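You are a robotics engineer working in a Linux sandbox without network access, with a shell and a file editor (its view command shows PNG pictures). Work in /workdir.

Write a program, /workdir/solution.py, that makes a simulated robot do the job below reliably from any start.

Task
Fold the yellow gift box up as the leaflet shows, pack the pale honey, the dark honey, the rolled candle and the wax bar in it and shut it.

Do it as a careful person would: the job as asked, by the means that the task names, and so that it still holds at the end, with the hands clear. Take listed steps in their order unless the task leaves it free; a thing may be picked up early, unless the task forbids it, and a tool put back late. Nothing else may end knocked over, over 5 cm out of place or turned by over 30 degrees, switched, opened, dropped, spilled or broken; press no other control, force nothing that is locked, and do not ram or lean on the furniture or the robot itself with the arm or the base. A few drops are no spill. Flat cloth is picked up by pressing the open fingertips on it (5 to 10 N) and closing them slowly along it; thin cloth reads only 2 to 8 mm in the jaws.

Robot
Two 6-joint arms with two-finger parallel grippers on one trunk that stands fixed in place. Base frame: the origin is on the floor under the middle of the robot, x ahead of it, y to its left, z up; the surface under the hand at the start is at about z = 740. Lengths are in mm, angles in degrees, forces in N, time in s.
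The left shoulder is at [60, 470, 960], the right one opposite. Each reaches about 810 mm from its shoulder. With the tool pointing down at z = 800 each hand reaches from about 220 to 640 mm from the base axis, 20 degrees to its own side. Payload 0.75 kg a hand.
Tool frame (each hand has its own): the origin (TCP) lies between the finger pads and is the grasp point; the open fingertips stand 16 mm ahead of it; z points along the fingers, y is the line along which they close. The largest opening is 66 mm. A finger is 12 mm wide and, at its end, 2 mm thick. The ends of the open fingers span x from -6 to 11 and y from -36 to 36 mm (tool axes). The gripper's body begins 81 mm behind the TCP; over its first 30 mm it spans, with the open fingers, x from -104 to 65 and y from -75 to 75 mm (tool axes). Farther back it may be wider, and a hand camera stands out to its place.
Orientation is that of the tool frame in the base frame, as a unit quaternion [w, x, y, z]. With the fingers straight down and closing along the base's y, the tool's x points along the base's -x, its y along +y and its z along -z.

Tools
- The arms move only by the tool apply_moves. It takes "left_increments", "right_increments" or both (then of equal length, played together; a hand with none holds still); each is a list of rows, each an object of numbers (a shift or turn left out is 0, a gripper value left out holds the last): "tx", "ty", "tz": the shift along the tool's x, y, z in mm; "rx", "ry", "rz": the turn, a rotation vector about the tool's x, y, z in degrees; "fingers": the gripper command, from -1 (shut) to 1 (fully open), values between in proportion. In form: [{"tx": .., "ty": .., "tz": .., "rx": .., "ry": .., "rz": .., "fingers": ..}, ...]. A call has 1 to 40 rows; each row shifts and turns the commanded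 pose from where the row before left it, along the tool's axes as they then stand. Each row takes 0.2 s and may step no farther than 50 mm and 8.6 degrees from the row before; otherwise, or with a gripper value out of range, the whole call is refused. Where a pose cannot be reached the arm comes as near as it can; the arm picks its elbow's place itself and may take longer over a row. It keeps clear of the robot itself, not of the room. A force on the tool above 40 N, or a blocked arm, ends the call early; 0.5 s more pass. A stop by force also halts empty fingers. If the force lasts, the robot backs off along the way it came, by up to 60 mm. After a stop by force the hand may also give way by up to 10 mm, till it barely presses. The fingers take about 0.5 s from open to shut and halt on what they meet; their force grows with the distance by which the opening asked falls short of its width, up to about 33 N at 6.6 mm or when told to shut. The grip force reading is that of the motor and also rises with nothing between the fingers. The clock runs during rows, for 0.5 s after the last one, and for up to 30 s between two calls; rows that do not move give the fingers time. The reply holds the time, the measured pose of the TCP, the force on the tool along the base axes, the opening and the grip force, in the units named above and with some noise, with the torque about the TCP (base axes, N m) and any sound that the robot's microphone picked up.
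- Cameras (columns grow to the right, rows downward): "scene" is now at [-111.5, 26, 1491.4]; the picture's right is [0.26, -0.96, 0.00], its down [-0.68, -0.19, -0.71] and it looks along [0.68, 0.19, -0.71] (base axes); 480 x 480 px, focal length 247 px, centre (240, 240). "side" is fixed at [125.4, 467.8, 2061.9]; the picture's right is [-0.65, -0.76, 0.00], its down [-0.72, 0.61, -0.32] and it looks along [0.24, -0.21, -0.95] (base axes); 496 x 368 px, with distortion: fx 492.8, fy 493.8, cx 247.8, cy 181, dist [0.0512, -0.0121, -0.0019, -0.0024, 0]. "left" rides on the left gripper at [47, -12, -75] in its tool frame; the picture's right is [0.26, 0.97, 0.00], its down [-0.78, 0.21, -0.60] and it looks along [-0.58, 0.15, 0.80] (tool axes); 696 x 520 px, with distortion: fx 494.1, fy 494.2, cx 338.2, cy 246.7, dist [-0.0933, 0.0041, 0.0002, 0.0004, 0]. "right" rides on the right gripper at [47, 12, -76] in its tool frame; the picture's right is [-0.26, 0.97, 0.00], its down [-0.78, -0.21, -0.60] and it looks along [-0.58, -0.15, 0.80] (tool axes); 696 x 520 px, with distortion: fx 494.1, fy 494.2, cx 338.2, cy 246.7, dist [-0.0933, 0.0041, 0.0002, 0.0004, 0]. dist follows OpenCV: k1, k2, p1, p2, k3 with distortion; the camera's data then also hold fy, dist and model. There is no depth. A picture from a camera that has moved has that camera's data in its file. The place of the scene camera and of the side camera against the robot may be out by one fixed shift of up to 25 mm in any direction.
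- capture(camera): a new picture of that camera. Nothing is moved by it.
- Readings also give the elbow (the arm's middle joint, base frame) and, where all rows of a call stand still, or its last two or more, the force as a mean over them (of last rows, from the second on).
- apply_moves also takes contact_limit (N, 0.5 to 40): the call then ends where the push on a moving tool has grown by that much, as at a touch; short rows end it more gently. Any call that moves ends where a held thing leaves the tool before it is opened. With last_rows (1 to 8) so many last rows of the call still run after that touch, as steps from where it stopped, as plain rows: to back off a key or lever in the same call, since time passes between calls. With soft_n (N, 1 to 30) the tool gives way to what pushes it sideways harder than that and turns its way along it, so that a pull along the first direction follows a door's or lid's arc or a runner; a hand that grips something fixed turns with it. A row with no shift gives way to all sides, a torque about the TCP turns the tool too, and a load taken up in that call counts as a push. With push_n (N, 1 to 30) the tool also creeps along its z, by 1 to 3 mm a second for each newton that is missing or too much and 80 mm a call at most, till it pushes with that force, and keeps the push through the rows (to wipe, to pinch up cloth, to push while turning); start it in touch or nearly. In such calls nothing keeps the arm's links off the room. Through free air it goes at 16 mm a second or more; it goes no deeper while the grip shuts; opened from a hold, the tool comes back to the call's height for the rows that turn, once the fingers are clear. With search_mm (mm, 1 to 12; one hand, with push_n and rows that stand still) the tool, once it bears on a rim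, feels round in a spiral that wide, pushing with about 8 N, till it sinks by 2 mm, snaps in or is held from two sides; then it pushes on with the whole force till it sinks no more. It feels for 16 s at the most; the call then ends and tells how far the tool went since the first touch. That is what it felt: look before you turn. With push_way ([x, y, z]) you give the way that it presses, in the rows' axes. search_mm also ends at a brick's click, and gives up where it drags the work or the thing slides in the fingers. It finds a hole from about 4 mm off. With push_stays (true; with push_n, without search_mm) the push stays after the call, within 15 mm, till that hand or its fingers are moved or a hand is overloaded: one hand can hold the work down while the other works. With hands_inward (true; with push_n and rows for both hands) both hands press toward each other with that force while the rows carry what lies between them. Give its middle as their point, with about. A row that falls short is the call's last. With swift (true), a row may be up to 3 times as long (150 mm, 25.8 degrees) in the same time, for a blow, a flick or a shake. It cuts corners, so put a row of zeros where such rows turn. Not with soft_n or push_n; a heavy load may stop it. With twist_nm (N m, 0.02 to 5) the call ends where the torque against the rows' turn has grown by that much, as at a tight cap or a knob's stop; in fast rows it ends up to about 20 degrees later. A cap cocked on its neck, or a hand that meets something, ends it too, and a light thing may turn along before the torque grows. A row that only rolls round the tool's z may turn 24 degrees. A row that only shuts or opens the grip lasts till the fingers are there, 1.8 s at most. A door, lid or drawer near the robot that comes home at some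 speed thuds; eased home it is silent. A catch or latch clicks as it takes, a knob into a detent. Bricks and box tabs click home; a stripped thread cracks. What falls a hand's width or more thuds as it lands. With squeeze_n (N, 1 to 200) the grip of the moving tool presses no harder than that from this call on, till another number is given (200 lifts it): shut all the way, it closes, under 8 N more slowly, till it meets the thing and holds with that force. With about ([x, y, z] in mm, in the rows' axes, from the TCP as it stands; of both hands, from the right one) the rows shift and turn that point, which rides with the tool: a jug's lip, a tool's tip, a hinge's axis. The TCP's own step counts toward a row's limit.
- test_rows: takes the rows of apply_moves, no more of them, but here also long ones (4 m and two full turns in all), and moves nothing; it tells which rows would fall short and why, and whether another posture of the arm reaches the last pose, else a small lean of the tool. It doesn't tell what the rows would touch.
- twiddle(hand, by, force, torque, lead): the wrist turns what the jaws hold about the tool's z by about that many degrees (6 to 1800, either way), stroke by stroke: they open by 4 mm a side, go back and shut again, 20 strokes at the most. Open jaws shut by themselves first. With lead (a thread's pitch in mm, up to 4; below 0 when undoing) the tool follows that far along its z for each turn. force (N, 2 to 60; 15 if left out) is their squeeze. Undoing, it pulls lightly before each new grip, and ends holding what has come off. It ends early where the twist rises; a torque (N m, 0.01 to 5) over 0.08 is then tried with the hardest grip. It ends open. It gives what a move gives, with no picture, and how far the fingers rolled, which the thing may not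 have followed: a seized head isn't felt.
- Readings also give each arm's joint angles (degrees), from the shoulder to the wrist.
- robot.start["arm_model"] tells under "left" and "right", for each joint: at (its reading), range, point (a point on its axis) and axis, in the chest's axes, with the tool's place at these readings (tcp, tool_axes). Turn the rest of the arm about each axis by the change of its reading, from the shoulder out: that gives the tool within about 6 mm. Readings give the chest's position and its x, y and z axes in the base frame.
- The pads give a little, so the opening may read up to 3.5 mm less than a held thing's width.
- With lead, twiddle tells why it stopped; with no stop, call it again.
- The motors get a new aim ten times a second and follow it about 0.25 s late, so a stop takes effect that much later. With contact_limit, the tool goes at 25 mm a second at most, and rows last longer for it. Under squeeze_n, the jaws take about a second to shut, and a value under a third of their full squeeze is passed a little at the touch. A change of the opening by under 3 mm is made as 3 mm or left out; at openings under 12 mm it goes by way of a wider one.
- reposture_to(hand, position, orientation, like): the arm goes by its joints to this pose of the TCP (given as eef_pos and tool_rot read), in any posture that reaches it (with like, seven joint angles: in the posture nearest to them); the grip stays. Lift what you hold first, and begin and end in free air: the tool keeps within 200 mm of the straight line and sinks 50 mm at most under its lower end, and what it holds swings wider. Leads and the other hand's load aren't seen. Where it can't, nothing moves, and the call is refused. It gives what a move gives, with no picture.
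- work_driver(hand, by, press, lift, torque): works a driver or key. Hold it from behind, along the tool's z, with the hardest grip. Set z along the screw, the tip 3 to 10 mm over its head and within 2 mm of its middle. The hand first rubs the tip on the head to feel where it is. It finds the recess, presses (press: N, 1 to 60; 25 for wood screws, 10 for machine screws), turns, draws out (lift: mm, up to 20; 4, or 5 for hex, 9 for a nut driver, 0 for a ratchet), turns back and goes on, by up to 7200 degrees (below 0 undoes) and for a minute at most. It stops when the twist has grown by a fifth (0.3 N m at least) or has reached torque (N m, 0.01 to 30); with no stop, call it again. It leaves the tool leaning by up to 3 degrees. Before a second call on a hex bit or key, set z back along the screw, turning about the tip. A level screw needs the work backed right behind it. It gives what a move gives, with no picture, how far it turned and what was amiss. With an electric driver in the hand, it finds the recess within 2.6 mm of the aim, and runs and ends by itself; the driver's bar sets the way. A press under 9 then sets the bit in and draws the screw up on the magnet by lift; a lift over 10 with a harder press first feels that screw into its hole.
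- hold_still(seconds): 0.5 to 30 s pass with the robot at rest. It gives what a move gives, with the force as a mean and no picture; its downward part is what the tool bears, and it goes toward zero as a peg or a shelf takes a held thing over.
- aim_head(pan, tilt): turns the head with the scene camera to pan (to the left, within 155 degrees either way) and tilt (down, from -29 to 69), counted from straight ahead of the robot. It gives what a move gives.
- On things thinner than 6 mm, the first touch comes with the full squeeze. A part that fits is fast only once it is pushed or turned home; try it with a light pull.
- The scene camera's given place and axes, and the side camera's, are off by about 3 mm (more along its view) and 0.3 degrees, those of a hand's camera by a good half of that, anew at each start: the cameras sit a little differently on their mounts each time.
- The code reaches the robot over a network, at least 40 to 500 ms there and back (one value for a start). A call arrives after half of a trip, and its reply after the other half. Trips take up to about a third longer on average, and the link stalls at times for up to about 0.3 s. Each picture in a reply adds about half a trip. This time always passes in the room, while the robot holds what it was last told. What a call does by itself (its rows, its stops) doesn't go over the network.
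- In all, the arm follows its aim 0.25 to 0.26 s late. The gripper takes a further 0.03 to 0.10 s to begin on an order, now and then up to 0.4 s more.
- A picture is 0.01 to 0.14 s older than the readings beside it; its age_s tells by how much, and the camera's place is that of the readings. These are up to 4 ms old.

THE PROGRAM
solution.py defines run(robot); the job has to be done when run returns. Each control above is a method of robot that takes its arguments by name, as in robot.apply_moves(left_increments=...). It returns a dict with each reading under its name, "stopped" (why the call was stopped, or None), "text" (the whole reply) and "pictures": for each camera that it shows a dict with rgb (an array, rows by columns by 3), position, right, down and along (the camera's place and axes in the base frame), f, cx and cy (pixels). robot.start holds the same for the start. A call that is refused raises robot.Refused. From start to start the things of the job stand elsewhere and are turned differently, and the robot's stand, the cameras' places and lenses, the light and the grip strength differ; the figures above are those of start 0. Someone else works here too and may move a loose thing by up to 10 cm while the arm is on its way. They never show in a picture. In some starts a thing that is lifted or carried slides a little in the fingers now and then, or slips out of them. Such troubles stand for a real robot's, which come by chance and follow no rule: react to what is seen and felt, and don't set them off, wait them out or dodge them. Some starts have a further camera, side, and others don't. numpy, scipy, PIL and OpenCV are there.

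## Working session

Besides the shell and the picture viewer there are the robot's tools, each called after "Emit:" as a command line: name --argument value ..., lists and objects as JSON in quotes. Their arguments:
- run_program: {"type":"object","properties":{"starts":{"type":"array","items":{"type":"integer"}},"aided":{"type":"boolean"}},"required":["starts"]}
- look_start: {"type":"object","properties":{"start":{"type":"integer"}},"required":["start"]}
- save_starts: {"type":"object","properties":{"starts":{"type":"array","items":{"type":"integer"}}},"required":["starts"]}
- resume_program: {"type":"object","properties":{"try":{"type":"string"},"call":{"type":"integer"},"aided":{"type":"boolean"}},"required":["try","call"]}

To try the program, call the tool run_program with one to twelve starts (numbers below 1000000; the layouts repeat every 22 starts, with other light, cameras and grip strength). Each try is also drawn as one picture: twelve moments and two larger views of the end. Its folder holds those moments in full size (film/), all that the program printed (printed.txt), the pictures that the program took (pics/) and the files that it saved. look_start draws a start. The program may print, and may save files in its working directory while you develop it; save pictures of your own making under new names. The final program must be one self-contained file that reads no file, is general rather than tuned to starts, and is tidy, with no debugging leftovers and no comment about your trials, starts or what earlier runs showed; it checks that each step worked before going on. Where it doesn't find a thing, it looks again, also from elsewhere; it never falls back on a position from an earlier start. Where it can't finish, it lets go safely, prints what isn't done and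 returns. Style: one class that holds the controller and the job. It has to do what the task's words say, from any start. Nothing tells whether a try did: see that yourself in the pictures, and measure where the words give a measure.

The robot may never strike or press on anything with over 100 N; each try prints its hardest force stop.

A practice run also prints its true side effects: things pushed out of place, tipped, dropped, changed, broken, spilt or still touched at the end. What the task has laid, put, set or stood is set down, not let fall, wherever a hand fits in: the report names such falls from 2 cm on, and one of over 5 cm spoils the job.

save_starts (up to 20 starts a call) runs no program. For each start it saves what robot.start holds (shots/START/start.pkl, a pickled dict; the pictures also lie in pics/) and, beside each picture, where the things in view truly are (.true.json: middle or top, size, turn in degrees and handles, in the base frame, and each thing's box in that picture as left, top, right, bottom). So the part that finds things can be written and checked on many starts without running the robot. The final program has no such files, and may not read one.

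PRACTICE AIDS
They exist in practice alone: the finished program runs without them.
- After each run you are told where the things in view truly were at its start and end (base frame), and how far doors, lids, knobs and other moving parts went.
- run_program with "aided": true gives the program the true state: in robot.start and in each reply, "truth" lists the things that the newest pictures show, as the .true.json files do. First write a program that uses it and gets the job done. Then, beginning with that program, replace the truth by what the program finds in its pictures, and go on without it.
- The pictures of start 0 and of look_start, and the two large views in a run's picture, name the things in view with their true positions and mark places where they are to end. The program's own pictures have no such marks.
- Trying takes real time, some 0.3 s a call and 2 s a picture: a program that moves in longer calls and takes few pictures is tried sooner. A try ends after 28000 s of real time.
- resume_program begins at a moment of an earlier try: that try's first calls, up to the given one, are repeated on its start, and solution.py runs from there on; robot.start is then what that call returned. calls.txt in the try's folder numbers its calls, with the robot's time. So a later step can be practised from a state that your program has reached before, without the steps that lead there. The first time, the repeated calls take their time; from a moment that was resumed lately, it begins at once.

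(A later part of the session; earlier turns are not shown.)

```bash
cd /workdir && cat src/1_geometry.py src/dev.py src/truth.py mk dry.py ld.py pr.sh keep
```

```text
"""Folds the yellow gift box, packs the honey, the candle and the wax in it and shuts it.

Lengths are in mm, angles in degrees and forces in N. A pose is a 4 x 4 matrix, and a hand's pose is that of
the point between its fingertips. The box frame lies on the table under the middle of the box's base, with x
toward the lid and y to the left; `side` is 1 on the box's left and -1 on its right, `end` is 1 at its back
and -1 at its front.
"""
from contextlib import contextmanager
from types import SimpleNamespace

import cv2
import numpy as np
from scipy.spatial import ConvexHull
from scipy.spatial.transform import Rotation

# ---------------------------------------------------------------- rigid motions

X, Y, Z = np.eye(3)
SAME = np.eye(4)


def sin(angle):
    return np.sin(np.radians(angle))


def cos(angle):
    return np.cos(np.radians(angle))


def atan2(y, x):
    return np.degrees(np.arctan2(y, x))


def acos(value):
    return np.degrees(np.arccos(np.clip(value, -1, 1)))


def wrap(angle):
    return (angle + 180) % 360 - 180


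def norm(vectors):
    return np.linalg.norm(vectors, axis=-1)


def unit(vectors):
    return np.asarray(vectors, float) / np.maximum(norm(vectors), 1e-9)[..., None]


def frame(axes, origin):
    pose = np.eye(4)
    pose[:3, :3], pose[:3, 3] = axes, origin
    return pose


def shift(x=0., y=0., z=0.):
    return frame(np.eye(3), (x, y, z))


def turn(axis, angle, pivot=(0, 0, 0)):
    axes = cv2.Rodrigues(unit(axis) * np.radians(angle))[0]
    return frame(axes, pivot - axes @ pivot)


def spin(index, angles):
    """Rotation matrices about one coordinate axis, for any array of angles."""
    axes = np.zeros(np.shape(angles) + (3, 3))
    i, j = (index + 1) % 3, (index + 2) % 3
    axes[..., index, index] = 1
    axes[..., i, i] = axes[..., j, j] = cos(angles)
    axes[..., j, i] = sin(angles)
    axes[..., i, j] = -axes[..., j, i]
    return axes


def invert(pose):
    return frame(pose[:3, :3].T, -pose[:3, :3].T @ pose[:3, 3])


def apply(poses, points):
    points = np.asarray(points, float)
    origins = poses[..., None, :3, 3] if points.ndim > 1 else poses[..., :3, 3]
    return points @ np.swapaxes(poses[..., :3, :3], -1, -2) + origins


def difference(start, goal):
    """The shift and the rotation vector that lead from one pose to another, in the axes of the first."""
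    step = invert(start) @ goal
    return step[:3, 3], Rotation.from_matrix(step[:3, :3]).as_rotvec(degrees=True)


def nudge(offset, rotation):
    return shift(*offset) @ turn(rotation, norm(rotation))


def blend(start, goal, part):
    offset, rotation = difference(start, goal)
    return start @ nudge(offset * part, rotation * part)


def hand_pose(tip, along=-Z, jaws=Y):
    """The fingers point `along` and close along `jaws`."""
    z = unit(along)
    x = unit(np.cross(jaws, z))
    return frame(np.c_[x, np.cross(z, x), z], tip)


def between(keys, count):
    """Rows of numbers that run through the key rows, with `count` steps from each to the next."""
    keys = np.array(keys, float)
    return np.vstack([keys[:1]] + [np.linspace(a, b, count + 1)[1:] for a, b in zip(keys, keys[1:])])


def lattice(*axes):
    return np.stack(np.meshgrid(*axes, indexing="ij"), -1).reshape(-1, len(axes)).astype(float)


TABLE_Z = 740.
FLIP = turn(Z, 180)


def on_table(places):
    """The poses of places (x, y, yaw) on the table."""
    places = np.asarray(places, float)
    poses = np.zeros(places.shape[:-1] + (4, 4))
    poses[..., :3, :3] = spin(2, places[..., 2])
    poses[..., :2, 3] = places[..., :2]
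    poses[..., 2:, 3] = TABLE_Z, 1
    return poses


# ---------------------------------------------------------------- the arms

MOVING_JOINTS = [0, 1, 3, 4, 5, 6]
UPPER_ARM, FOREARM, HAND = np.array([59.55, 0, 300]), 300., 199.8
TIP = shift(4, 0, 16)
RESTING = np.array([0., 0, 90, 0, 90, 0])
# The joints' give: degrees of sag for each N m of weight, degrees lost to friction (at rest and for each N m),
# and N m for each degree under a push.
SAG = np.array([0, .166, .134, .6, .4, 0])
FRICTION = np.array([.21, .63, .46, .2, .29, .31])
LOAD_FRICTION = np.array([0, .083, 0, .107, .18, 0])
STIFFNESS = np.array([2.5, 4.2, 7, .8, 2.5, .5])
# How far the readings may be off: six joint zeros, the shoulder's place, the camera's place and its turn.
ERROR_SPREAD = np.r_[[3.] * 6, [3.] * 3, [2.] * 3, [.2] * 3]
# Corners of the fingers, their rail, the motor mount, the camera and the wrist.
HAND_CORNERS = np.vstack([lattice((-6, 6), (-36, 36), (0,)), lattice((-29, 21), (-75, 75), (-97, -127)),
                          lattice((-108,), (-28, 28), (-97, -135)), lattice((61,), (-35, 35), (-78, -125)),
                          lattice((-39, 31), (-40, 40), (-240,))])


def chain(arm, q):
    """The TCP's pose at these joint angles, a point on each joint's axis, and the axes."""
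    waist = spin(2, arm.sign * q[0])
    upper = waist @ spin(1, q[1])
    fore = upper @ spin(1, q[2])
    rolled = fore @ spin(2, arm.sign * q[3])
    tool = rolled @ spin(1, q[4]) @ spin(2, arm.sign * q[5])
    elbow = arm.shoulder + upper @ UPPER_ARM
    wrist = elbow + fore[:, 2] * FOREARM
    points = [arm.shoulder, arm.shoulder, elbow, elbow + fore[:, 2] * 200, wrist, wrist + tool[:, 2] * 105]
    axes = [arm.sign * Z, waist[:, 1], waist[:, 1], arm.sign * fore[:, 2], rolled[:, 1], arm.sign * tool[:, 2]]
    return frame(tool, wrist + tool[:, 2] * HAND), np.array(points), np.array(axes)


def joints_for(arm, tcp, bend):
    """Joint angles for any array of TCP poses, with the wrist bent forward (1) or back (-1)."""
    wrist = tcp[..., :3, 3] - tcp[..., :3, 2] * HAND - arm.shoulder
    span, upper, offset = norm(wrist), norm(UPPER_ARM), atan2(UPPER_ARM[0], UPPER_ARM[2])
    waist = atan2(wrist[..., 1], wrist[..., 0])
    shoulder = (atan2(norm(wrist[..., :2]), wrist[..., 2]) - offset
                - acos((upper ** 2 + span ** 2 - FOREARM ** 2) / (2 * upper * span)))
    elbow = 180 + offset - acos((upper ** 2 + FOREARM ** 2 - span ** 2) / (2 * upper * FOREARM))
    rest = spin(1, -shoulder - elbow) @ spin(2, -waist) @ tcp[..., :3, :3]
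    roll, pitch = atan2(bend * rest[..., 1, 2], bend * rest[..., 0, 2]), bend * acos(rest[..., 2, 2])
    rest = spin(1, -pitch) @ spin(2, -roll) @ rest
    twist = atan2(rest[..., 1, 0], rest[..., 0, 0])
    return np.stack([arm.sign * waist, shoulder, elbow, arm.sign * roll, pitch, arm.sign * twist], -1)


def nearest_joints(arm, tcp, like):
    options = [like + wrap(joints_for(arm, tcp, bend) - like) for bend in (1, -1)]
    return min(options, key=lambda q: np.abs(q - like).sum())


def tip_at(arm, q):
    """Where the fingertips truly are when the motors read q."""
    return shift(*arm.errors[6:9]) @ chain(arm, q + arm.errors[:6])[0] @ TIP


def posture_for(arm, pose, like):
    """What the motors have to read for the fingertips to be at the pose."""
    tcp = shift(*-arm.errors[6:9]) @ pose @ invert(TIP)
    return nearest_joints(arm, tcp, like + arm.errors[:6]) - arm.errors[:6]


def leeway(arm, paths, bend):
    """How many degrees the joints keep from their ends and from stretched postures along each path."""
    q = joints_for(arm, shift(*-arm.errors[6:9]) @ paths @ invert(TIP), bend)
    q = np.unwrap(q, period=360, axis=-2) - arm.errors[:6]
    spare = np.concatenate([q - arm.limits[:, 0], arm.limits[:, 1] - q, abs(q[..., 4:5]) - 4, q[..., 2:3] - 20], -1)
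    return spare.min((-1, -2)), q[..., 0, :]


def weight_torques(arm, q):
    tcp, points, axes = chain(arm, q)
    middles = points[1:5] + (points[2:] - points[1:5]) * np.array([[.7], [.55], [.5], [.5]])
    middles = np.vstack([middles, apply(tcp, [-12, 0, -110])])
    weights = np.outer([.8, .32, .41, .12, .7], -9.81e-3 * Z)
    return np.array([0] + [axes[j] @ np.cross(middles[j - 1:] - points[j], weights[j - 1:]).sum(0) for j in range(1, 6)])


# ---------------------------------------------------------------- the box

CARD = 2.8


def blank_panels():
    """Each panel of the flat blank: its parent, a point on its crease, the crease's direction and its outline."""
    def mirrored(*half):
        return list(half) + [(x, -y) for x, y in half[::-1]]

    panels = {
        "base": (None, (0, 0), Z, mirrored((-56.5, 93.3), (56.5, 93.3))),
        "front": ("base", (-56.5, 0), Y, mirrored((-56.5, 90), (-119.3, 90))),
        "back": ("base", (56.5, 0), -Y, mirrored((56.5, 90), (119.5, 90))),
        "lid": ("back", (119.5, 0), -Y, mirrored((119.5, 82), (229.2, 82))),
        "tuck": ("lid", (229.2, 0), -Y,
                 mirrored((229.2, 78.2), (265, 78.2), (273.1, 76.7), (280.4, 72.2), (285.3, 65.6), (287.6, 55.2)))}
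    ear = np.array([(59.8, 90), (117.3, 90), (115.8, 117.2), (102.3, 142.7), (64.3, 142.7), (60, 138.5)])
    wing = [(122.8, 82), (123.9, 91), (127.7, 100), (134.3, 109.6), (143.8, 118.9), (157.5, 129.3), (169.2, 136.4),
            (204.3, 136.4), (223.6, 82)]
    flaps = [("front ear", "front", ear * (-1, 1)), ("back ear", "back", ear), ("wing", "lid", wing),
             ("outer", "base", [(-58.2, 93.3), (58.2, 93.3), (58.2, 156.3), (-58.2, 156.3)]),
             ("top", "outer", [(-54, 156.3), (54, 156.3), (54, 163.2), (-54, 163.2)]),
             ("inner", "top", [(-53.9, 163.2), (53.9, 163.2), (51, 224.4), (-51, 224.4)])]
    for side in (1, -1):
        for name, parent, outline in flaps:
            outline = np.array(outline) * (1, side)
            panels[name, side] = (parent if parent in panels else (parent, side), outline[0], side * X, outline)
    for name, (parent, pivot, axis, outline) in panels.items():
        outline = np.array(outline, float)
        outline = outline[::int(np.sign(cv2.contourArea(outline.astype(np.float32), True)))]
        outward = unit((np.roll(outline, -1, 0) - outline) @ [[0, -1], [1, 0]])
        panels[name] = SimpleNamespace(parent=parent, pivot=np.r_[pivot, CARD / 2], axis=axis, outward=outward,
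                                       corners=np.c_[outline, np.full(len(outline), CARD / 2)],
                                       reach=(outline * outward).sum(1))
        panels[name].moved_by = [name] + (panels[parent].moved_by if parent else [])
    return panels


PANELS = blank_panels()
CREASES = list(PANELS)[1:]
STATE = ["x", "y", "yaw"] + CREASES
MOVED_BY = np.array([[key not in PANELS or key in panel.moved_by for key in STATE] for panel in PANELS.values()])


def edge_samples():
    """Rows of panel number, x, y, outward x, outward y, and whether the card is cut (1) or slotted (2) there."""
    rows = []
    for number, (name, panel) in enumerate(PANELS.items()):
        for start, stop, outward in zip(panel.corners[:, :2], np.roll(panel.corners[:, :2], -1, 0), panel.outward):
            count = max(1, int(norm(stop - start) / 5))
            for point in start + np.outer((np.arange(count) + .5) / count, stop - start):
                creased = any((other.outward @ (point + .3 * outward) < other.reach).all() for other in PANELS.values())
                notch = name == "front" and abs(point[1]) < 13 and not creased
                tab = abs(point[1]) > 224 and 17 < abs(point[0]) < 43
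                if not notch and not tab:
                    rows.append([number, *point, *outward, not creased])
    for end, side, x, wall in lattice((1, -1), (1, -1), (21, 25, 30, 35, 39), (1, -1)):
        rows.append([0, end * x, side * (87 - 2.3 * wall), 0, side * wall, 2])
    return np.array(rows, float)


EDGES = edge_samples()
EDGE_PANEL = EDGES[:, 0].astype(int)


def folded(name, angles):
    """Takes points of the flat blank to where they are in the box frame when the creases stand at these angles."""
    panel = PANELS[name]
    return SAME if name == "base" else folded(panel.parent, angles) @ turn(panel.axis, angles.get(name, 0), panel.pivot)


def panel_poses(state):
    poses = {"base": on_table([state["x"], state["y"], state["yaw"]])}
    for name in CREASES:
        panel = PANELS[name]
        poses[name] = poses[panel.parent] @ turn(panel.axis, state[name], panel.pivot)
    return np.array(list(poses.values()))


def box_corners(angles):
    return np.vstack([apply(folded(name, angles), panel.corners) for name, panel in PANELS.items()])


import pickle,glob,traceback,time,copy
np.set_printoptions(precision=1,suppress=True,linewidth=200)
_out=[]
def say(*a): _out.append(' '.join(map(str,a))); open('out.txt','w').write('\n'.join(_out)+'\n')
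class Count:
    def __init__(s,r): s.r=r; s.start=r.start; s.Refused=r.Refused; s.n=0; s.hook=None
    def __getattr__(s,a):
        def f(**k):
            r=getattr(s.r,a)(**k); s.n+=1; return r
        return f
class Dev(GiftBoxJob):
    verbose=0
    def __init__(s,robot,run=None,n=0):
        r=Count(robot); s.log=[]; s.saves={}; s.T={}; s.things={}; s.t0=time.time()
        if run: s.__dict__.update(pickle.loads(pickle.load(open(glob.glob(f'/workdir/runs/{run:03d}_*/states.pkl')[0],'rb'))[n])); s.robot=r; s.reply=robot.start; r.n=n
        else: super().__init__(r)
    def save(s,tag=''):
        vs=[a.views for a in(s.left,s.right)]
        for a in(s.left,s.right): a.views=[SimpleNamespace(**{k:x for k,x in v.__dict__.items() if k not in('rgb','yellow','open','tint','card')}) for v in a.views]
        s.saves[s.robot.n]=pickle.dumps({k:v for k,v in s.__dict__.items() if k not in('robot','reply','log','saves','t0','verbose')}); s.left.views,s.right.views=vs
        pickle.dump(s.saves,open('states.pkl','wb'))
        if tag: say(f"#{s.robot.n} {tag} t={s.reply['clock']:.0f}")
    def truth(s):
        t=s.reply.get('truth',[]); s.things.update({x['name']:x for x in t}); return true_state(t,s.state['yaw'])
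    def capture(s,camera):
        p=super().capture(camera); T=s.truth(); s.T.update(T)
        s.log.append(dict(n=s.robot.n,cam=camera,pic=dict(p,rgb=cv2.imencode('.webp',p['rgb'],[cv2.IMWRITE_WEBP_QUALITY,101])[1]),q=s.read_joints(s.arm),T=dict(s.T),things=dict(s.things),seen=[x['name'] for x in s.reply.get('truth',[])],state=dict(s.state),spread=dict(s.spread),
            arm=SimpleNamespace(**{**s.arm.__dict__,'views':[]}),room=copy.copy(s.room),goods=copy.deepcopy(s.goods),stack=[f.name for f in traceback.extract_stack()][-8:-1]))
        pickle.dump(s.log[-1],open(f'pic{s.robot.n:04d}.pkl','wb')); return p
    def rep(s,tag=''):
        T=s.truth(); ch={k:v for k,v in T.items() if k in CREASES and abs(v-s.T.get(k,0))>1.5}; s.T.update(ch); b=''
        if 'x' in T: b=f"box{apply(invert(s.box),[T['x'],T['y'],s.things['yellow gift box']['centre'][2]]).round().astype(int)}{T['yaw']-s.state['yaw']:.0f}/{s.things['yellow gift box']['tilt']}"
        say(s.robot.n,tag,s.aimed()[:3,3].round().astype(int),'e',(s.reached()-s.aimed())[:3,3],'F',(s.box[:3,:3].T@s.reply[s.arm.name+'_force']).round().astype(int),'w',s.width,b,' '.join(f'{SHORT[k]}={v:.0f}' for k,v in ch.items()))
    def call(s,control,**k):
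        try: super().call(control,**k)
        except RuntimeError as e: s.rep('STOP '+str(e)[:100]); raise
        ex=[l for l in s.reply['text'].split('\n') if l and not l.startswith(('left','right','clock','chest','head','stop'))]
        if ex: say(s.robot.n,*ex)
        if s.verbose: s.rep([f.name for f in traceback.extract_stack() if f.name not in('call','play','go')][-1])
def run(robot):
    try: job(robot)
    except Exception as e: say('HALT',''.join(traceback.format_exc().split('\n')[-7:]) if type(e) is not RuntimeError else e)
SHORT={'front':'fw','back':'bw','lid':'lid','tuck':'tuck','x':'x','y':'y','yaw':'yaw'}
for _s,_k in((1,'l'),(-1,'r')): SHORT.update({(n,_s):_k+a for n,a in(('front ear','fe'),('back ear','be'),('wing','lw'),('outer','ow'),('top','wt'),('inner','iw'))})
LONG={v:k for k,v in SHORT.items()}
def true_state(things,yaw=0):
    sh=lambda k:{'lid':'lid','tuck flap':'tuck'}.get(k,''.join(w[0] for w in k.split()))
    t={sh(t['name'].replace('yellow gift box ','')) if 'gift box ' in t['name'] else t['name']:t for t in things}
    s={LONG[k]:v['now'] for k,v in t.items() if 'now' in v and k in LONG}; b=t.get('yellow gift box')
    if b:
        A=[(0,0)]; B=[b['centre'][:2]]
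        for n,p in{'row':(0,-93.3),'low':(0,93.3),'fw':(-56.5,0),'bw':(56.5,0)}.items():
            if n in t and 'pivot' in t[n]: A.append(p); B.append(t[n]['pivot'][:2])
        A=np.array(A,float);B=np.array(B); a=A-A.mean(0);q=B-B.mean(0); y=yaw+(b['yaw']+90-yaw+90)%180-90
        y=atan2((a[:,0]*q[:,1]-a[:,1]*q[:,0]).sum()+4e3*sin(y),(a*q).sum()+4e3*cos(y)); p=B.mean(0)-spin(2,y)[:2,:2]@A.mean(0); s.update(x=p[0],y=p[1],yaw=y)
    return s
cd /workdir; cat src/[0-9]*.py src/truth.py src/dev.py - > solution.py; python3 -m pyflakes solution.py 2>/dev/null | grep -i undefined; python3 -c "import runpy; runpy.run_path('solution.py')"
import sys,pickle,os,runpy,json,glob
from lib3 import *
class Refused(Exception): pass
g=runpy.run_path('/workdir/solution.py')
class Mock:
    Refused=Refused; seen=0
    def __init__(s,n):
        s.start=pickle.load(open(f'/workdir/shots/{n}/start.pkl','rb')); s.st=dict(s.start); s.k={h:Kin(s.start,h) for h in('left','right')}
        s.c={h:tool(s.start,h) for h in s.k}; s.n=0; s.lay=n
        s.st['truth']=s.start['truth']=[t for f in glob.glob(f'/workdir/shots/{n}/pics/*.true.json') for t in json.load(open(f))['things']]; s.st['text']=''
    def apply_moves(s,**k):
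        s.n+=1; s.st['clock']+=.8
        for h in s.k:
            for i,r in enumerate(k.get(h+'_increments',[])):
                t=[r.get(a,0) for a in('tx','ty','tz')]; w=[r.get(a,0) for a in('rx','ry','rz')]; s.st['clock']+=.2
                if np.linalg.norm(t)>50 or np.linalg.norm(w)>8.6: print('STEP',s.n,h,i,t,w)
                s.c[h]=s.c[h]@T(rv(w),t); q,e=s.k[h].ik(s.c[h],joints(s.st,h)); s.st[h+'_joint angles']=list(np.insert(q,2,0))
                if e>0 and s.n!=s.seen: s.seen=s.n; print('REACH',s.lay,s.n,h,i,q,round(e),[f.name for f in __import__('traceback').extract_stack()][-9:-4])
                if 'fingers' in r: s.st[h+'_gripper_width']=max(2,33*(1+r['fingers']))
            M=s.c[h]; s.st[h+'_eef_pos']=list(M[:3,3]); s.st[h+'_tool_rot']=list(np.roll(Rot.from_matrix(M[:3,:3]).as_quat(),1))
        return dict(s.st)
    def reposture_to(s,hand,position,orientation,like):
        s.n+=1; s.st['clock']+=3; M=s.c[hand]=T(qR(orientation),position); s.st[hand+'_joint angles']=like; s.st[hand+'_eef_pos']=position; s.st[hand+'_tool_rot']=orientation; return dict(s.st)
    def __getattr__(s,a):
        def f(**k): s.n+=1; s.st['clock']+=k.get('seconds',0)+.4; return dict(s.st)
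        return f
os.makedirs('/tmp/dry',exist_ok=True); os.chdir('/tmp/dry')
for n in eval(sys.argv[1]) if len(sys.argv)>1 else [0]:
    m=Mock(n); g['_out'].clear(); g['run'](m); print(n,'ok',m.n,round(m.st['clock']),*[l for l in g['_out'] if l.startswith(('HALT','DRY'))],end='; ')
import glob,pickle,time,sys
for _f in sorted(glob.glob('/workdir/src/[0-9]*.py')): exec(compile(open(_f).read(),_f,'exec'))
from plot import grid
np.set_printoptions(precision=1,suppress=True,linewidth=200)
exec(open('/workdir/src/truth.py').read())
def mkarm(start,h):
    import lib3
    k=lib3.Kin(start,h); return SimpleNamespace(name=h,sign=k.sg,shoulder=k.o,limits=k.rng,errors=np.zeros(15),mount=invert(lib3.tool(start,h))@camera_pose(start['pictures'][h]))
def readq(arm,r):
    import lib3
    return nearest_joints(arm,lib3.tool(r,arm.name),lib3.joints(r,arm.name))
def draw(v,flip=True):
    im=(v.rgb[...,::-1]*(.6+.4*v.open[...,None])).astype(np.uint8).copy(); e=v.edges
    for p,n,f,m in zip(e.pixel,e.normal,e.found,e.miss): cv2.circle(im,tuple(((p+n*m)*8).astype(int).tolist()),10,(255,0,0) if f and abs(m)<2 else (0,0,255),-1,16,3)
    return im[::-1,::-1].copy() if flip else im
def load(d):
    L=[pickle.load(open(f,'rb')) for f in sorted(glob.glob(d+'/pic*.pkl'))]
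    for l in L: l['pic']['rgb']=cv2.imdecode(l['pic']['rgb'],1)
    return L
def vw(l,arm=None): return make_view(l['pic']) if l['cam'] in('scene','side') else make_view(l['pic'],arm or l['arm'],l['q'])
d=$(ls -d /workdir/runs/* | tail -1); echo $d; cat $d/out.txt | sed 's/  */ /g' | cut -c1-${1:-230}
for d in /workdir/runs/$1_*; do t=/workdir/data/$(basename $d); mkdir -p $t; cp -n $d/*.pkl $d/out.txt $t/; done
```

```bash
cd /workdir && cat man.py; grep -n "def bear" -A22 lib3.py; cat full.txt; cat u3.py
```

```text
class Halt(Exception): pass
def run(robot):
    try: job(robot)
    except Halt as e: say('HALT',e)
def S(a): return np.sin(np.radians(a))
def Co(a): return np.cos(np.radians(a))
I4=np.eye(4)
def need(c,k,lo,hi=999):
    if not c.dry and not lo<=c.A.get(k,0)<=hi: c.snap('side'); c.snap('left'); raise Halt(f'{k} {c.A.get(k,0)}')
def plan(c,Gs,flips=(0,1),tag=''):
    m,f,qs=c.best(Gs,flips); say('best',tag,round(m),f,qs[0].round())
    if m<2: say(qs.min(0).round(),qs.max(0).round()); raise Halt('margin')
    return (FLIP if f else I4),qs[0]
def column(c,q,top):
    """postures straight up from q, the wrist kept within its range"""
    a=c.arm; G=a.tip(q); dz=max(1,top+740-G[2,3]); qs=[]
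    for z in np.linspace(0,dz,int(dz/22)+2): q=a.solve(sh(z=z)@G,q)[0]; qs.append(np.r_[q[:4],np.clip(q[4],-95,112),q[5]])
    return qs
def travel(c,q,w=None,top=255):
    """over the box to the posture q"""
    a=c.arm; other=q[4]*a.q[4]<0 or a.loose; top+=45*other; down=column(c,q,top)[::-1]
    c.play(column(c,a.q,top),w)
    if other: c.jump(inv(c.box)@a.tip(down[0]),down[0])
    else: c.swing(down[0])
    c.play(down)
    if not c.dry and np.abs(a.read(c.last)-q).max()>5: raise Halt(f'off {a.read(c.last)-q}')
def see(c,tag=''): c.snap('side',tag); c.rep(tag); c.rebox()
def steer(c,goal,F=18):
    a,b=np.array([66,136,2.8]),np.array([110,97,2.8]); G=pose((a+b)/2,jaw=a-b); w=np.linalg.norm(a-b)-2; D=inv(c.box)@goal
    path=[lerp(I4,D,t)@G for t in np.linspace(0,1,7)]; X,q=plan(c,[sh(z=60)@G]+path); path=[P@X for P in path]
    c.swing(q,w); c.settle(sh(z=6)@path[0]); c.go(path[0],step=2); c.press([0,0,-F]); c.rep('press'); c.slip=np.zeros(3); c.corr=np.zeros(3)
    for P in path[1:]: c.go(P,step=8,turn=2,F=[0,0,-F])
    c.go([sh(z=6)@path[-1],sh(z=60)@path[-1]],step=10); c.box=goal; see(c,'steered')
def script(c,P,K,**k):
    for a,b in zip(K,K[1:]): ks=dense([a,b],6); c.go([P(*u) for u in ks[1:]],np.abs(ks[:,-1])*(max(abs(a[-1]),abs(b[-1]))>3),turn=4,late=True,**k); c.rep(b)
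WPATH=[(0,48,0),(20,42,0),(40,33,0),(60,22,0),(80,8,-1),(100,-5,-2),(120,-15,-2),(137,-20,-2),(154,-24,-2)]
def wallpose(n,th,e,dz=0,sg=52):
    sx=1 if n[1]=='b' else -1; s=1 if n[0]=='l' else -1
    return sh(z=dz)@panel(n,{n[1]+'w':th,n:e})@pose([98*sx,122*s,1.4],[-Co(sg)*sx,-s*S(sg),0],[0,0,1])
def wall(c,n,mid):
    sx=1 if n[1]=='b' else -1; s=1 if n[0]=='l' else -1
    for k in range(5):
        r=c.A.get(n,0) if not c.dry else 27*k
        if r>21: break
        pry(c,n)
    need(c,n,21); D=inv(c.box)@mid; path=[wallpose(n,*p) for p in WPATH[:-2]]+[sh(z=3*(0<t<1))@lerp(I4,D,t)@wallpose(n,*WPATH[-2]) for t in np.linspace(0,1,7 if sx>0 else 1)]+[D@wallpose(n,*WPATH[-1])]
    X,q=plan(c,[sh(0,22*s,40)@wallpose(n,0,48)]+path+[D@wallpose(n,92,0)],(int(sx<0),)); H=lambda *a:wallpose(n,*a)@X; pre=H(0,48)
    travel(c,q,56,110); c.settle([sh(0,22*s,-1)@pre,sh(0,11*s,-1)@pre,sh(z=-1)@pre]);  c.go([pre]*5,[56,0],squeeze_n=200); c.rep('grip')
    c.go([G@X for G in path],turn=3,step=15); c.box=mid
    c.wait(4); c.rep('held')
    c.go([H(120,-10,-1),H(92,0)],turn=3); c.rep('back'); c.go([H(92,0)]*2,30); c.go(H(92,0)@sh(z=-60)); see(c,'off')
def earpose(sx,s,B,al,be,ph,w):
    """B: pinning fingertip (u from the wall, v from the ear's hinge); al, be: lean outward and away from the wall; ph: roll"""
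    U,V=np.array([-sx,0,0.]),np.array([0,s,0.]); up=unit(U*np.tan(np.radians(be))+V*np.tan(np.radians(al))+[0,0,1])
    j=-U*Co(ph)-V*S(ph); j[2]=-(j@up)/up[2]; j=unit(j); G=pose(np.array([56.5*sx,90*s,2.8])+U*B[0]+V*B[1]+j*w/2,-up,j)
    return sh(z=5.2*abs(G[2,0])+2*max(j[2],0))@G
def dense(K,n=4): K=np.array(K,float); return np.array([np.interp(np.arange(0,len(K)-1+1e-6,1/n),range(len(K)),K[:,i]) for i in range(K.shape[1])]).T
def carry(c,goal,over=0,Y=-35):
    a=c.A.get('fw',80); H=lambda th:panel('fw',dict(fw=th))@pose([-56.5-20,Y,1.4],[1,0,0],[0,0,1]); D=inv(c.box)@goal
    path=[lerp(I4,D,t)@H(a) for t in np.linspace(0,1,5)]; X,q=plan(c,[H(a)@sh(z=-80)]+path+([D@H(over)] if over else []))
    travel(c,q,30); c.settle(H(a)@X); c.go([H(a)@X]*3,0,squeeze_n=200); c.go([sh(z=1)@P@X for P in path],step=12,turn=3); c.box=goal; c.rep('carried')
    if over: c.go(sh(z=-1)@H(over)@X,turn=3); c.rep('over'); c.wait(4); a=84
    c.go(H(a)@X,turn=3); c.go([H(a)@X]*2,30); c.go(H(a)@X@sh(z=-80)); see(c,'carry')
def ear(c,n,B=(46,36),K=[(36,2,0,66),(33,16,15,28),(22,22,50,28),(2,18,60,66)],N=13):
    sx=1 if n[1]=='b' else -1; s=1 if n[0]=='l' else -1; B=(42,41) if sx<0 else (44,38.5); K=[(36,-2,4,66),(36,2,12,27),(33,16,30,26),(22,22,50,28),(2,18,60,66)] if sx<0 else [(46,-3,5,66),(46,0,12,27),(42,22,36,24),(26,28,54,32),(8,27,60,66)]; ks=dense(K,8); Gs=[earpose(sx,s,B,*k) for k in ks]; F=[0,0,-N]
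    X,q=plan(c,[Gs[0]@sh(z=-80)]+Gs[::2],(int(s<0),),tag=n); Gs=[G@X for G in Gs]
    travel(c,q,66); c.settle([Gs[0]@sh(z=-40),sh(z=6)@Gs[0]]); c.go(Gs[0],step=2); c.press(F); c.slip=np.zeros(3); c.corr=np.zeros(3); c.rep('press')
    m=4
    for i in range(1,len(ks),m):
        c.bear(Gs[i:i+m],F,ks[i-1:i+m,3],squeeze_n=20)
        if c.v:
            c.rep(ks[i+m-1].round())
    c.wait(3); c.rep('top'); ws=np.linspace(66,25,7)
    c.bear([earpose(sx,s,B,*K[-1][:3],w)@X for w in ws[1:]],[0,0,-N*.7],ws); P=c.aim(); c.go([sh(z=5)@P,sh(z=100)@P]); see(c,n); need(c,n,65)
def sidepose(s,Y,z,lam,w=0,X0=-8,sg=22):
    """(Y,z): the tip of the outer finger (w>0) or of the inner one (w<0); lam: lean outward"""
    return T(Rx(-s*lam),[X0,s*Y,z])@pose([0,-s*w/2,5.2*S(sg)],[S(sg),0,-Co(sg)])
def flap(ow,wt,t,d):
    u=lambda a:np.array([Co(a),S(a)]); return np.array([93.3,1.4])+63*u(ow)+6.9*u(ow+wt)+d*u(t)
def rock(c,s,goal,roll=92):
    a=88; O=sh(-9*(88-c.A.get('fw',80))/17); H=lambda th:panel('fw',dict(fw=th))@pose([-56.5-20,-20*s,1.4],[Co(25),s*S(25),0],[0,0,-s]); D=inv(c.box)@goal
    R=lambda r:about([-58.2,0,0],[0,-1,0],np.interp(r,[40,90],[0,22]))@about([0,93.3*s,1.4],[-s,0,0],r)@H(90); rs=np.linspace(0,roll,13)
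    path=[lerp(I4,D,t)@H(a+(90-a)*t) for t in np.linspace(0,1,5)]; X,q=plan(c,[O@H(a)@sh(z=-80)]+path+[D@R(r) for r in rs],(0,))
    travel(c,q,40); c.settle(O@H(a)); c.go([lerp(O,I4,t)@H(a) for t in(.3,.6,1,1,1)],[40,10,0],squeeze_n=200); c.go([sh(z=1)@P for P in path],step=12,turn=3); c.box=goal; c.rep('carried')
    c.go([R(r) for r in rs],turn=4); c.wait(2); c.snap('scene'); c.rep('roll'); c.go([R(r) for r in rs[::-1]],turn=6); c.rep('back')
    c.go([H(88)]*3,30); c.go(H(88)@sh(z=-80)); see(c,'rock')
def side(c,s,d=45):
    k='l' if s>0 else 'r'; P=lambda *a:sidepose(s,*a); ow=c.A.get(k+'ow',0) if not c.dry else 42; t0=ow+c.A.get(k+'wt',0)+c.A.get(k+'iw',0)
    path=[P(*flap(o,w,t,d),90-t) for o,w,t in dense([(ow,c.A.get(k+'wt',0),t0),(70,8,86),(83,21,117),(88,44,149)],4)]
    X,q=plan(c,[path[0]@sh(z=-60)]+path+[P(60,60,l) for l in range(-60,25,10)]+[P(90,20,0)],(0,),'side')
    travel(c,q,32); c.settle(path[0]); c.go([path[0]]*3,0,squeeze_n=200); c.rep('grip')
    for i in range(1,13,4): c.go(path[i:i+4],turn=4); c.rep(i)
    c.snap('scene')
def flow(c,P,K,**k):
    qs=[]; ws=[]; q0=c.arm.q
    for u in dense(K,5)[1:]:
        p=c.path([P(*u)],25,6); qs+=p; ws+=[abs(u[-1])]*len(p); c.arm.q=p[-1]
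    c.arm.q=q0; c.play(qs,[ws[0]]+ws,late=True,**k); c.rep(K[-1])
def tuckin(c,s):
    P=lambda *a:sidepose(s,*a); K=[(53,90,-59,3),(52,87,-57,6),(51,83,-53,14),(49,79,-48,20),(48,74,-43,24)]
    c.go([P(*k) for k in K],[0,0,0,14,20,24]); c.rep('open')
    flow(c,P,[K[-1],(48,69,-20,26),(48,68,15,26),(48,68,15,0)]); flow(c,P,[(48,68,15,0),(48,68,-28,0),(48,68,-28,-64),(48,67,12,-64)])
    script(c,P,[(48,67,12,-64),(44,65,10,-45),(38,54,4,-43),(36,44,0,-39)]); c.box=c.box@sh(y=-20*s)
    script(c,P,[(56,44,0,-39),(68,33,0,-27),(66,18,0,-29),(74,18,2,-22),(80,20,6,-15),(85,21,6,-9),(88,21,0,-4),(90,20,0,0)],squeeze_n=200)
    for l in(11,16,21):
        c.go(P(90-l*.3,18,-l),turn=2); c.rep(l)
        if 'click' in c.last['text']: break
    script(c,P,[(90-l*.3,18,-l,0),(70,24,0,-40),(70,90,0,-40)]); see(c,'tucked')
def click(c,s,N=15):
    P=lambda z:sidepose(s,88,z,0); c.settle(P(76),0); c.go(P(67),step=2); c.press([0,0,-N]); c.snap('side'); c.rep('press'); c.go([P(72),P(100)]); see(c,'click')
def pry(c,n,N=23,to=47,sq=6.5,back=8.5,l0=-2,H=3):
    """one fingertip pins the wall, the other bites the ear's edge and lifts it"""
    sx=1 if n[1]=='b' else -1; s=1 if n[0]=='l' else -1; w=52.7+back; w1=back+52.7*Co(c.A.get(n,0))
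    P=lambda z,l,u:about([0,s*(88-back),z],[s,0,0],l)@pose([85*sx,s*(90-back+u/2),z])
    X,q=plan(c,[P(70,0,66)]+[P(2,l,61) for l in range(0,to,5)],(0,)); travel(c,q,66,110 if c.A.get('bw',0)<20 else 200); c.settle(P(8,l0,66)); c.go(P(2.8,l0,66),step=2); c.press([0,0,-N]); tr=[]
    def do(K,w,N=N,H=H):
        c.go([P(2.5,l,u) for l,u in K],w,F=[0,-s*H,-N],squeeze_n=sq); f=c.box[:3,:3].T@c.last['left_force']; G=c.now(); u=c.width(); A,B=ap(G,[[0,s*u/2,0],[0,-s*u/2,0]])
        tr.append(f"{c.truth().get(n,{}).get('now',0):.0f} w{u} g{c.last['left_grasp_force']:.0f} F{f.round()} A{s*A[1]:.0f},{A[2]:.1f} B{s*B[1]:.0f},{B[2]:.1f} |")
    do([(l0,u) for u in np.interp(range(1,7),[0,3],[66,w1])],46,N,2); do([(l,w1-l*l/400) for l in np.r_[0,np.linspace(2,to,13)]],46,N+3); do([(l,w+3-l*l/300) for l in np.linspace(to,16,8)],64,N-8,0)
    c.go([P(2.6,14,65),P(5,14,66),P(12,14,66),P(30,12,66),P(80,0,66)],66,squeeze_n=200); say(n,*tr); see(c,n)
def seat(c,s,a=39):
    """takes the back ear and turns the back wall upright with it"""
    n='lbe' if s>0 else 'rbe'; H=lambda th,e:panel(n,{'bw':th,n:e})@pose([56.5+44,s*121,1.4],[-Co(a),-s*S(a),0],[0,0,-s]); th,e=(c.A['bw'],c.A[n]) if not c.dry else (72,78)
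    X,q=plan(c,[H(th,e)@sh(z=-50),H(th,e),H(92,90)],(0,)); travel(c,q,34); c.settle(H(th,e)); c.go([H(th,e)]*3,0,squeeze_n=200); c.rep('ear')
    c.go([H(92,90),sh(z=-1)@H(93,90)],step=5,turn=3); c.rep('down'); c.go(H(89,88)); c.go([c.aim()]*2,30); c.go(c.aim()@sh(z=-60)); see(c,'seat')
TABLE=sh(z=740)
ITEM={'pale honey':(40,39,20,(25,-43),3,36),'dark honey':(40,39,20,(25,9),3,36),'rolled candle':(32,34,17,(-9,-17),4,25),'wax bar':(26,20,6,(3,46),0,27)}
def hold(n,p,psi,sg): return T(Rz(psi),p)@pose([ITEM[n][4],0,ITEM[n][2]],[S(sg),0,-Co(sg)])
def items(c):
    t=c.truth(); return {n:(np.array(t[n]['centre'])-[0,0,740+ITEM[n][1]/2],t[n]['yaw']) for n in ITEM if n in t}
def room(G,others):
    P=ap(G,np.vstack(list(parts(66).values()))); P=P[P[:,2]<70]
    return min([30]+[np.maximum(np.hypot(*(P-p)[:,:2].T)-(25 if n=='wax bar' else ITEM[n][0]/2),P[:,2]-p[2]-ITEM[n][1]).min() for n,(p,_) in others.items()])
def grasp(c,h,n,p,yaws,sgs,others):
    a=c.a[h]; az=np.degrees(np.arctan2(p[1]-a.kin.o[1],p[0]-60)); out=[(-99,None,None,0)]
    for psi in (az+np.arange(-45,46,15) if yaws is None else yaws):
        for sg in sgs:
            G=hold(n,p,psi,sg); qs=[a.kin.ik(TABLE@sh(z=z)@G@inv(TIP),np.zeros(6),(1,))[0] for z in(0,80)]
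            m=min(min(q[2]-22,(q-a.kin.rng[:,0]).min(),(a.kin.rng[:,1]-q).min(),q[4]-5) for q in qs)
            if m>0: out.append((min(m,2*room(G,others),25)-.1*sg-.02*abs((psi-az+180)%360-180),G,qs[0]-a.off,sg))
    return max(out,key=lambda o:o[0])
def pick(c,n,G,q):
    travel(c,q,66,130); c.settle(G); c.grip(0,squeeze_n=15); c.rep('pick'); c.go(sh(z=70)@G)
def put(c,n,G):
    c.settle(sh(z=6)@G); c.go(G,step=3); c.rep('put'); c.grip(c.width()+8); c.go(sh(z=80)@G)
def pack(c,names=ITEM):
    box=c.box
    for n in names:
        c.box=TABLE; c.snap('side'); c.snap('scene'); c.it.update(items(c)); p,yaw=c.it.pop(n); wax=n=='wax bar'; sg=ITEM[n][5]
        m,G,q,_=grasp(c,'L',n,p,[yaw,yaw+180] if wax else None,[sg],c.it); say('best',n,m)
        if m<0:
            c.h='R'; home=c.arm.q; m,G,q,s1=grasp(c,'R',n,p,yaw+np.arange(4)*90 if wax else None,range(10,46,5),c.it); pick(c,n,G,q)
            p=np.array([380,60,0.]); H=hold(n,p,55,s1); c.go(sh(z=78)@H); put(c,n,H); c.swing(home); c.h='L'
            c.snap('side'); p,yaw=(p,-40) if c.dry else items(c)[n]; m,G,q,_=grasp(c,'L',n,p,[yaw,yaw+180] if wax else None,[sg],c.it); say('best',n,m)
        pick(c,n,G,q); c.box=box; H=hold(n,[*ITEM[n][3],2.8],0,sg); out=sh(-20,-200-H[1,3],75)@H
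        c.swing(c.arm.solve(box@out,c.arm.q)[0]); c.go([sh(-10,0,75)@H,sh(z=45)@H]); put(c,n,H); c.snap('left'); c.go([sh(-20,0,80)@H,out]); see(c,n); box=c.box
        say({k:ap(inv(box)@TABLE,v[0]).round() for k,v in items(c).items() if k not in c.it})
def wingpose(s,e,h=48,deep=11,lean=18,lid=0):
    n='llw' if s>0 else 'rlw'; return panel(n,{'bw':89.3,'lid':lid,n:e})@pose([223.6-.355*h-deep,s*(82+h),1.4],[-Co(lean),-s*S(lean),0],[0,0,-s])
def wing(c,s,to=164,**k):
    H=lambda e:wingpose(s,e,**k); X,q=plan(c,[sh(z=90)@H(0)]+[H(e) for e in range(0,to+1,10)],(0,),'wing')
    travel(c,q,30); c.settle(H(0)); c.grip(0,squeeze_n=200); c.snap('scene'); c.rep('grip'); E=[0,to]
    for a,b in zip(E,E[1:]): c.go([H(e) for e in np.linspace(a,b,int((b-a)/5)+1)[1:]]); c.rep(b)
    c.wait(3); c.go([H(e) for e in np.linspace(to,92,12)]); c.rep('back'); c.grip(20); c.go(sh(z=100)@H(92)); c.snap('scene'); c.rep(); c.rebox()
def anchor(c,lean=70,N=16):
    c.play(column(c,c.arm.q,255)); c.h='R'; p=np.array([-5,-79,68.]); u=ap(inv(c.box),c.arm.kin.o)-p; u[2]=0; u=unit(u)
    G=pose(p,-u*S(lean)-[0,0,Co(lean)],[0,0,1])
    if G[0,0]>0: G=G@FLIP
    X,q=plan(c,[G,sh(z=60)@G],(0,),f'anchor {lean}'); c.grip(0,squeeze_n=200); c.jump(sh(z=50)@G@sh(z=-90),q); c.settle([sh(z=5)@G@sh(z=-70),sh(z=8)@G]); c.rep('over'); c.go(G,step=2); c.rep('down')
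    for k in range(5):
        c.press([0,0,-N-6*k]); c.rep('anchor')
        if c.last['right_force'][2]>14: break
    c.h='L'; see(c)
    if c.a['R'].loose: raise Halt('anchor')
def crease(c,to=100,b=-25):
    H=lambda t:panel('tuck',dict(bw=89.3,tuck=t))@pose([229.2+44,0,1.4],[-Co(b),-S(b),0],[0,0,1]); ts=np.linspace(0,to,21)
    X,q=plan(c,[sh(z=40)@H(0)]+[H(t) for t in ts]+[H(55)@sh(z=-40)],tag='crease'); travel(c,q,30); c.settle(H(0)@X); c.grip(0,squeeze_n=200)
    c.go([H(t)@X for t in ts]); c.snap('scene'); c.rep('crease'); c.wait(3); c.go([H(t)@X for t in np.linspace(to,58,8)]); c.grip(20); c.go(H(58)@X@sh(z=-40)); c.snap('scene'); c.rep()
def unanchor(c):
    c.h='R'; G=c.now(); c.arm.bias*=0; c.go([G,sh(z=10)@G,sh(z=10)@G@sh(z=-70),sh(z=60)@G@sh(z=-120)]); c.h='L'; see(c)
def vee(ph,ta,a=42,b=38,gap=0):
    A=dict(bw=89.3,lid=ph,tuck=ta); p=ap(panel('lid',A),[229.2-a,0,-gap]); q=ap(panel('tuck',A),[229.2+b,0,0]); j=unit(p-q); w=min(66,np.linalg.norm(p-q))
    return pose(q+j*w/2,[j[2],0,-j[0]],j),w
def shut(c,t0=52,ta=108):
    K=[(0,t0-12,5,38,30,0),(0,t0,10,38,30,0),(12,70,25,38,15,0),(16,90,38,38,4,0),(18,ta,42,38,0,0),(35,ta,42,38,-1,4),(55,ta,42,38,-1,9),(66,ta,42,38,-1,12)]
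    P=lambda k:(sh(k[5])@vee(*k[:5])[0],vee(*k[:5])[1]); X,q=plan(c,[P(k)[0] for k in dense(K)],tag='shut'); travel(c,q,P(K[0])[1]); c.settle(P(K[0])[0]@X)
    for a,b in zip(K,K[1:]):
        ps=[P(k) for k in dense([a,b],7)]; c.go([p[0]@X for p in ps[1:]],[p[1] for p in ps],late=True); c.rep(b[:2])
        if b[0]==66: c.snap('scene')
        if b[0]==55: need(c,'lid',40)
    c.box=c.box@sh(12); G,w=vee(66,ta); l0=np.degrees(np.arctan2(G[0,2],-G[2,2]))
    Q=lambda ph,l,w:T(Ry(-l),ap(panel('lid',dict(bw=89.3,lid=ph)),[229.2-42,0,0]))@pose([-w/2,0,0],jaw=[1,0,0])@X
    script(c,Q,[(66,l0,w),(70,l0-8,66),(82,-2,66),(89,-8,66)]); c.press([0,0,-10]); c.snap('scene'); c.rep('press'); c.go(sh(z=100)@c.aim()); c.snap('scene'); c.snap('left'); c.wait(10); see(c)
171:    def bear(s,Gs,F,w=None,**k):
172-        """in firm contact: the path rides on where the tip has really got to"""
173-        a=s.arm; F=np.array(F,float); s.go([T(p=s.slip)@G for G in Gs],w,turn=3,F=F+s.corr,**k)
174-        if s.dry: return
175-        if s.last['stopped']: s.slip=(s.now()-Gs[-1])[:3,3]; a.bias*=0; return
176-        s.slip=(s.now()-Gs[-1])[:3,3]; a.q=a.solve(s.box@T(p=s.slip)@Gs[-1],a.q)[0]
177-        s.F=-s.box[:3,:3].T@s.last[a.h+'_force']; s.corr[2]=np.clip(s.corr[2]+.4*(F-s.F)[2],-8,8)
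178-    def grip(s,w,**k):
179-        a=s.arm; a.f=min(1,w/33-1); s.last=s.r.apply_moves(**{a.h+'_increments':[dict(fingers=a.f)]},**k); s.n+=1; s.keep()
180-    def wait(s,t): s.last=s.r.hold_still(seconds=t); s.n+=1; s.keep()
181-    def best(s,Gs,flips=(0,1)):
182-        """flip and start posture with the widest joint margins along the poses"""
183-        a=s.arm; out=[]
184-        for f in flips:
185-            for b in(1,-1):
186-                q=np.zeros(6); qs=[]
187-                for G in Gs:
188-                    G=T(p=-a.shift)@s.box@G@(FLIP if f else np.eye(4))@inv(TIP); q,e=a.kin.ik(G,q,(b,)); qs.append(q)
189-                qs=np.array(qs); m=min((qs-a.kin.rng[:,0]).min(),(a.kin.rng[:,1]-qs).min(),np.abs(qs[:,4]).min(),qs[:,2].min()-15); out.append((m-.01*np.abs(qs[:,3]).max(),f,qs-a.off))
190-        return max(out,key=lambda o:o[0])
191-    def jump(s,G,like=None):
192-        a=s.arm; q,e=a.solve(s.box@G,a.q if like is None else np.array(like,float)); a.bias=np.zeros(6); a.dir=np.zeros(6); qc=q+a.lead(q); M=a.kin.fk(qc)
193-        s.last=s.r.reposture_to(hand=a.h,position=M[:3,3].tolist(),orientation=np.roll(Rot.from_matrix(M[:3,:3]).as_quat(),1).tolist(),like=np.insert(qc,2,0).tolist()); s.n+=1
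W=T(Rz(-10),[415,390,740])
def job(robot):
    c=start0(robot); c.jump(c.aim())
    steer(c,T(Rz(30),[385,340,740])); wall(c,'lbe',W); need(c,'bw',80); wall(c,'lfe',c.box); need(c,'fw',80); carry(c,W)
    for n in('rfe','lfe','rbe','lbe'): ear(c,n)
    for s in(-1,1): rock(c,s,W)
    seat(c,1); side(c,1); tuckin(c,1)
from ld import *
st=pickle.load(open('shots/0/start.pkl','rb')); L=mkarm(st,'left'); R=mkarm(st,'right'); S=stages()
pol=lattice(np.arange(200,500,10),np.arange(-40,100,5)); base=np.c_[60+pol[:,0],470+0*pol[:,0],pol[:,1]]
def reach(s,places): return np.min([np.max([leeway(L,on_table(places)[:,None]@p,b)[0] for p in g for b in(1,-1)],0) for g in s.groups],0)
M={k:reach(s,base) for k,s in S.items()}
for k,m in M.items(): ok=m>5; print(k,len(S[k].room),m.max().round(),pol[m.argmax()],pol[ok].min(0),pol[ok].max(0))
for n,r in enumerate(pickle.load(open('data/rooms.pkl','rb'))):
    P=r['items']
    if len(P)<4 and not r['board']: print(n,'noboard',P); continue
    bd=(*P.mean(0),atan2(*(P[1]-P[0])[::-1])) if len(P)==4 else (*r['board']['centre'][:2],r['board']['yaw']); room=SimpleNamespace(leaflet=r['leaflet'],board=bd,load=47); cur=r['box']; out=[]; t=time.time()
    for k,s in S.items():
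        ok=M[k]>0; az=np.arange(-60,40,3.)[:,None]; pl=np.stack([60+pol[ok,0]*cos(az),470+pol[ok,0]*sin(az),az+pol[ok,1]],-1).reshape(-1,3); m=np.tile(M[k][ok],len(az)); B=on_table(pl)
        if k=='lid':
            room.load=8; h=atan2(pl[:,1]+470-75,pl[:,0]-60-20)-pl[:,2]; H=np.array([holding_pose(a) for a in h]); m=np.minimum(m,leeway(R,(B@H)[:,None],-1)[0]+3); m[abs(h-92)>20]=0
        c=clearance(room,apply(B,s.room)).min(1); c=np.minimum(c,-(pl[:,:2]@r['table'][:,:2].T+r['table'][:,2]).max(1)-35)
        sc=np.minimum(np.minimum(2*m,c),30)-.01*norm((pl-cur)*(1,1,3))*(3 if k=='back wall' else 1); i=sc.argmax(); cur=pl[i]; out.append(f'{cur[0]:.0f},{cur[1]:.0f},{cur[2]:.0f} m{m[i]:.0f} c{c[i]:.0f}')
    print(n,r['box'].round(),' | '.join(out))
```

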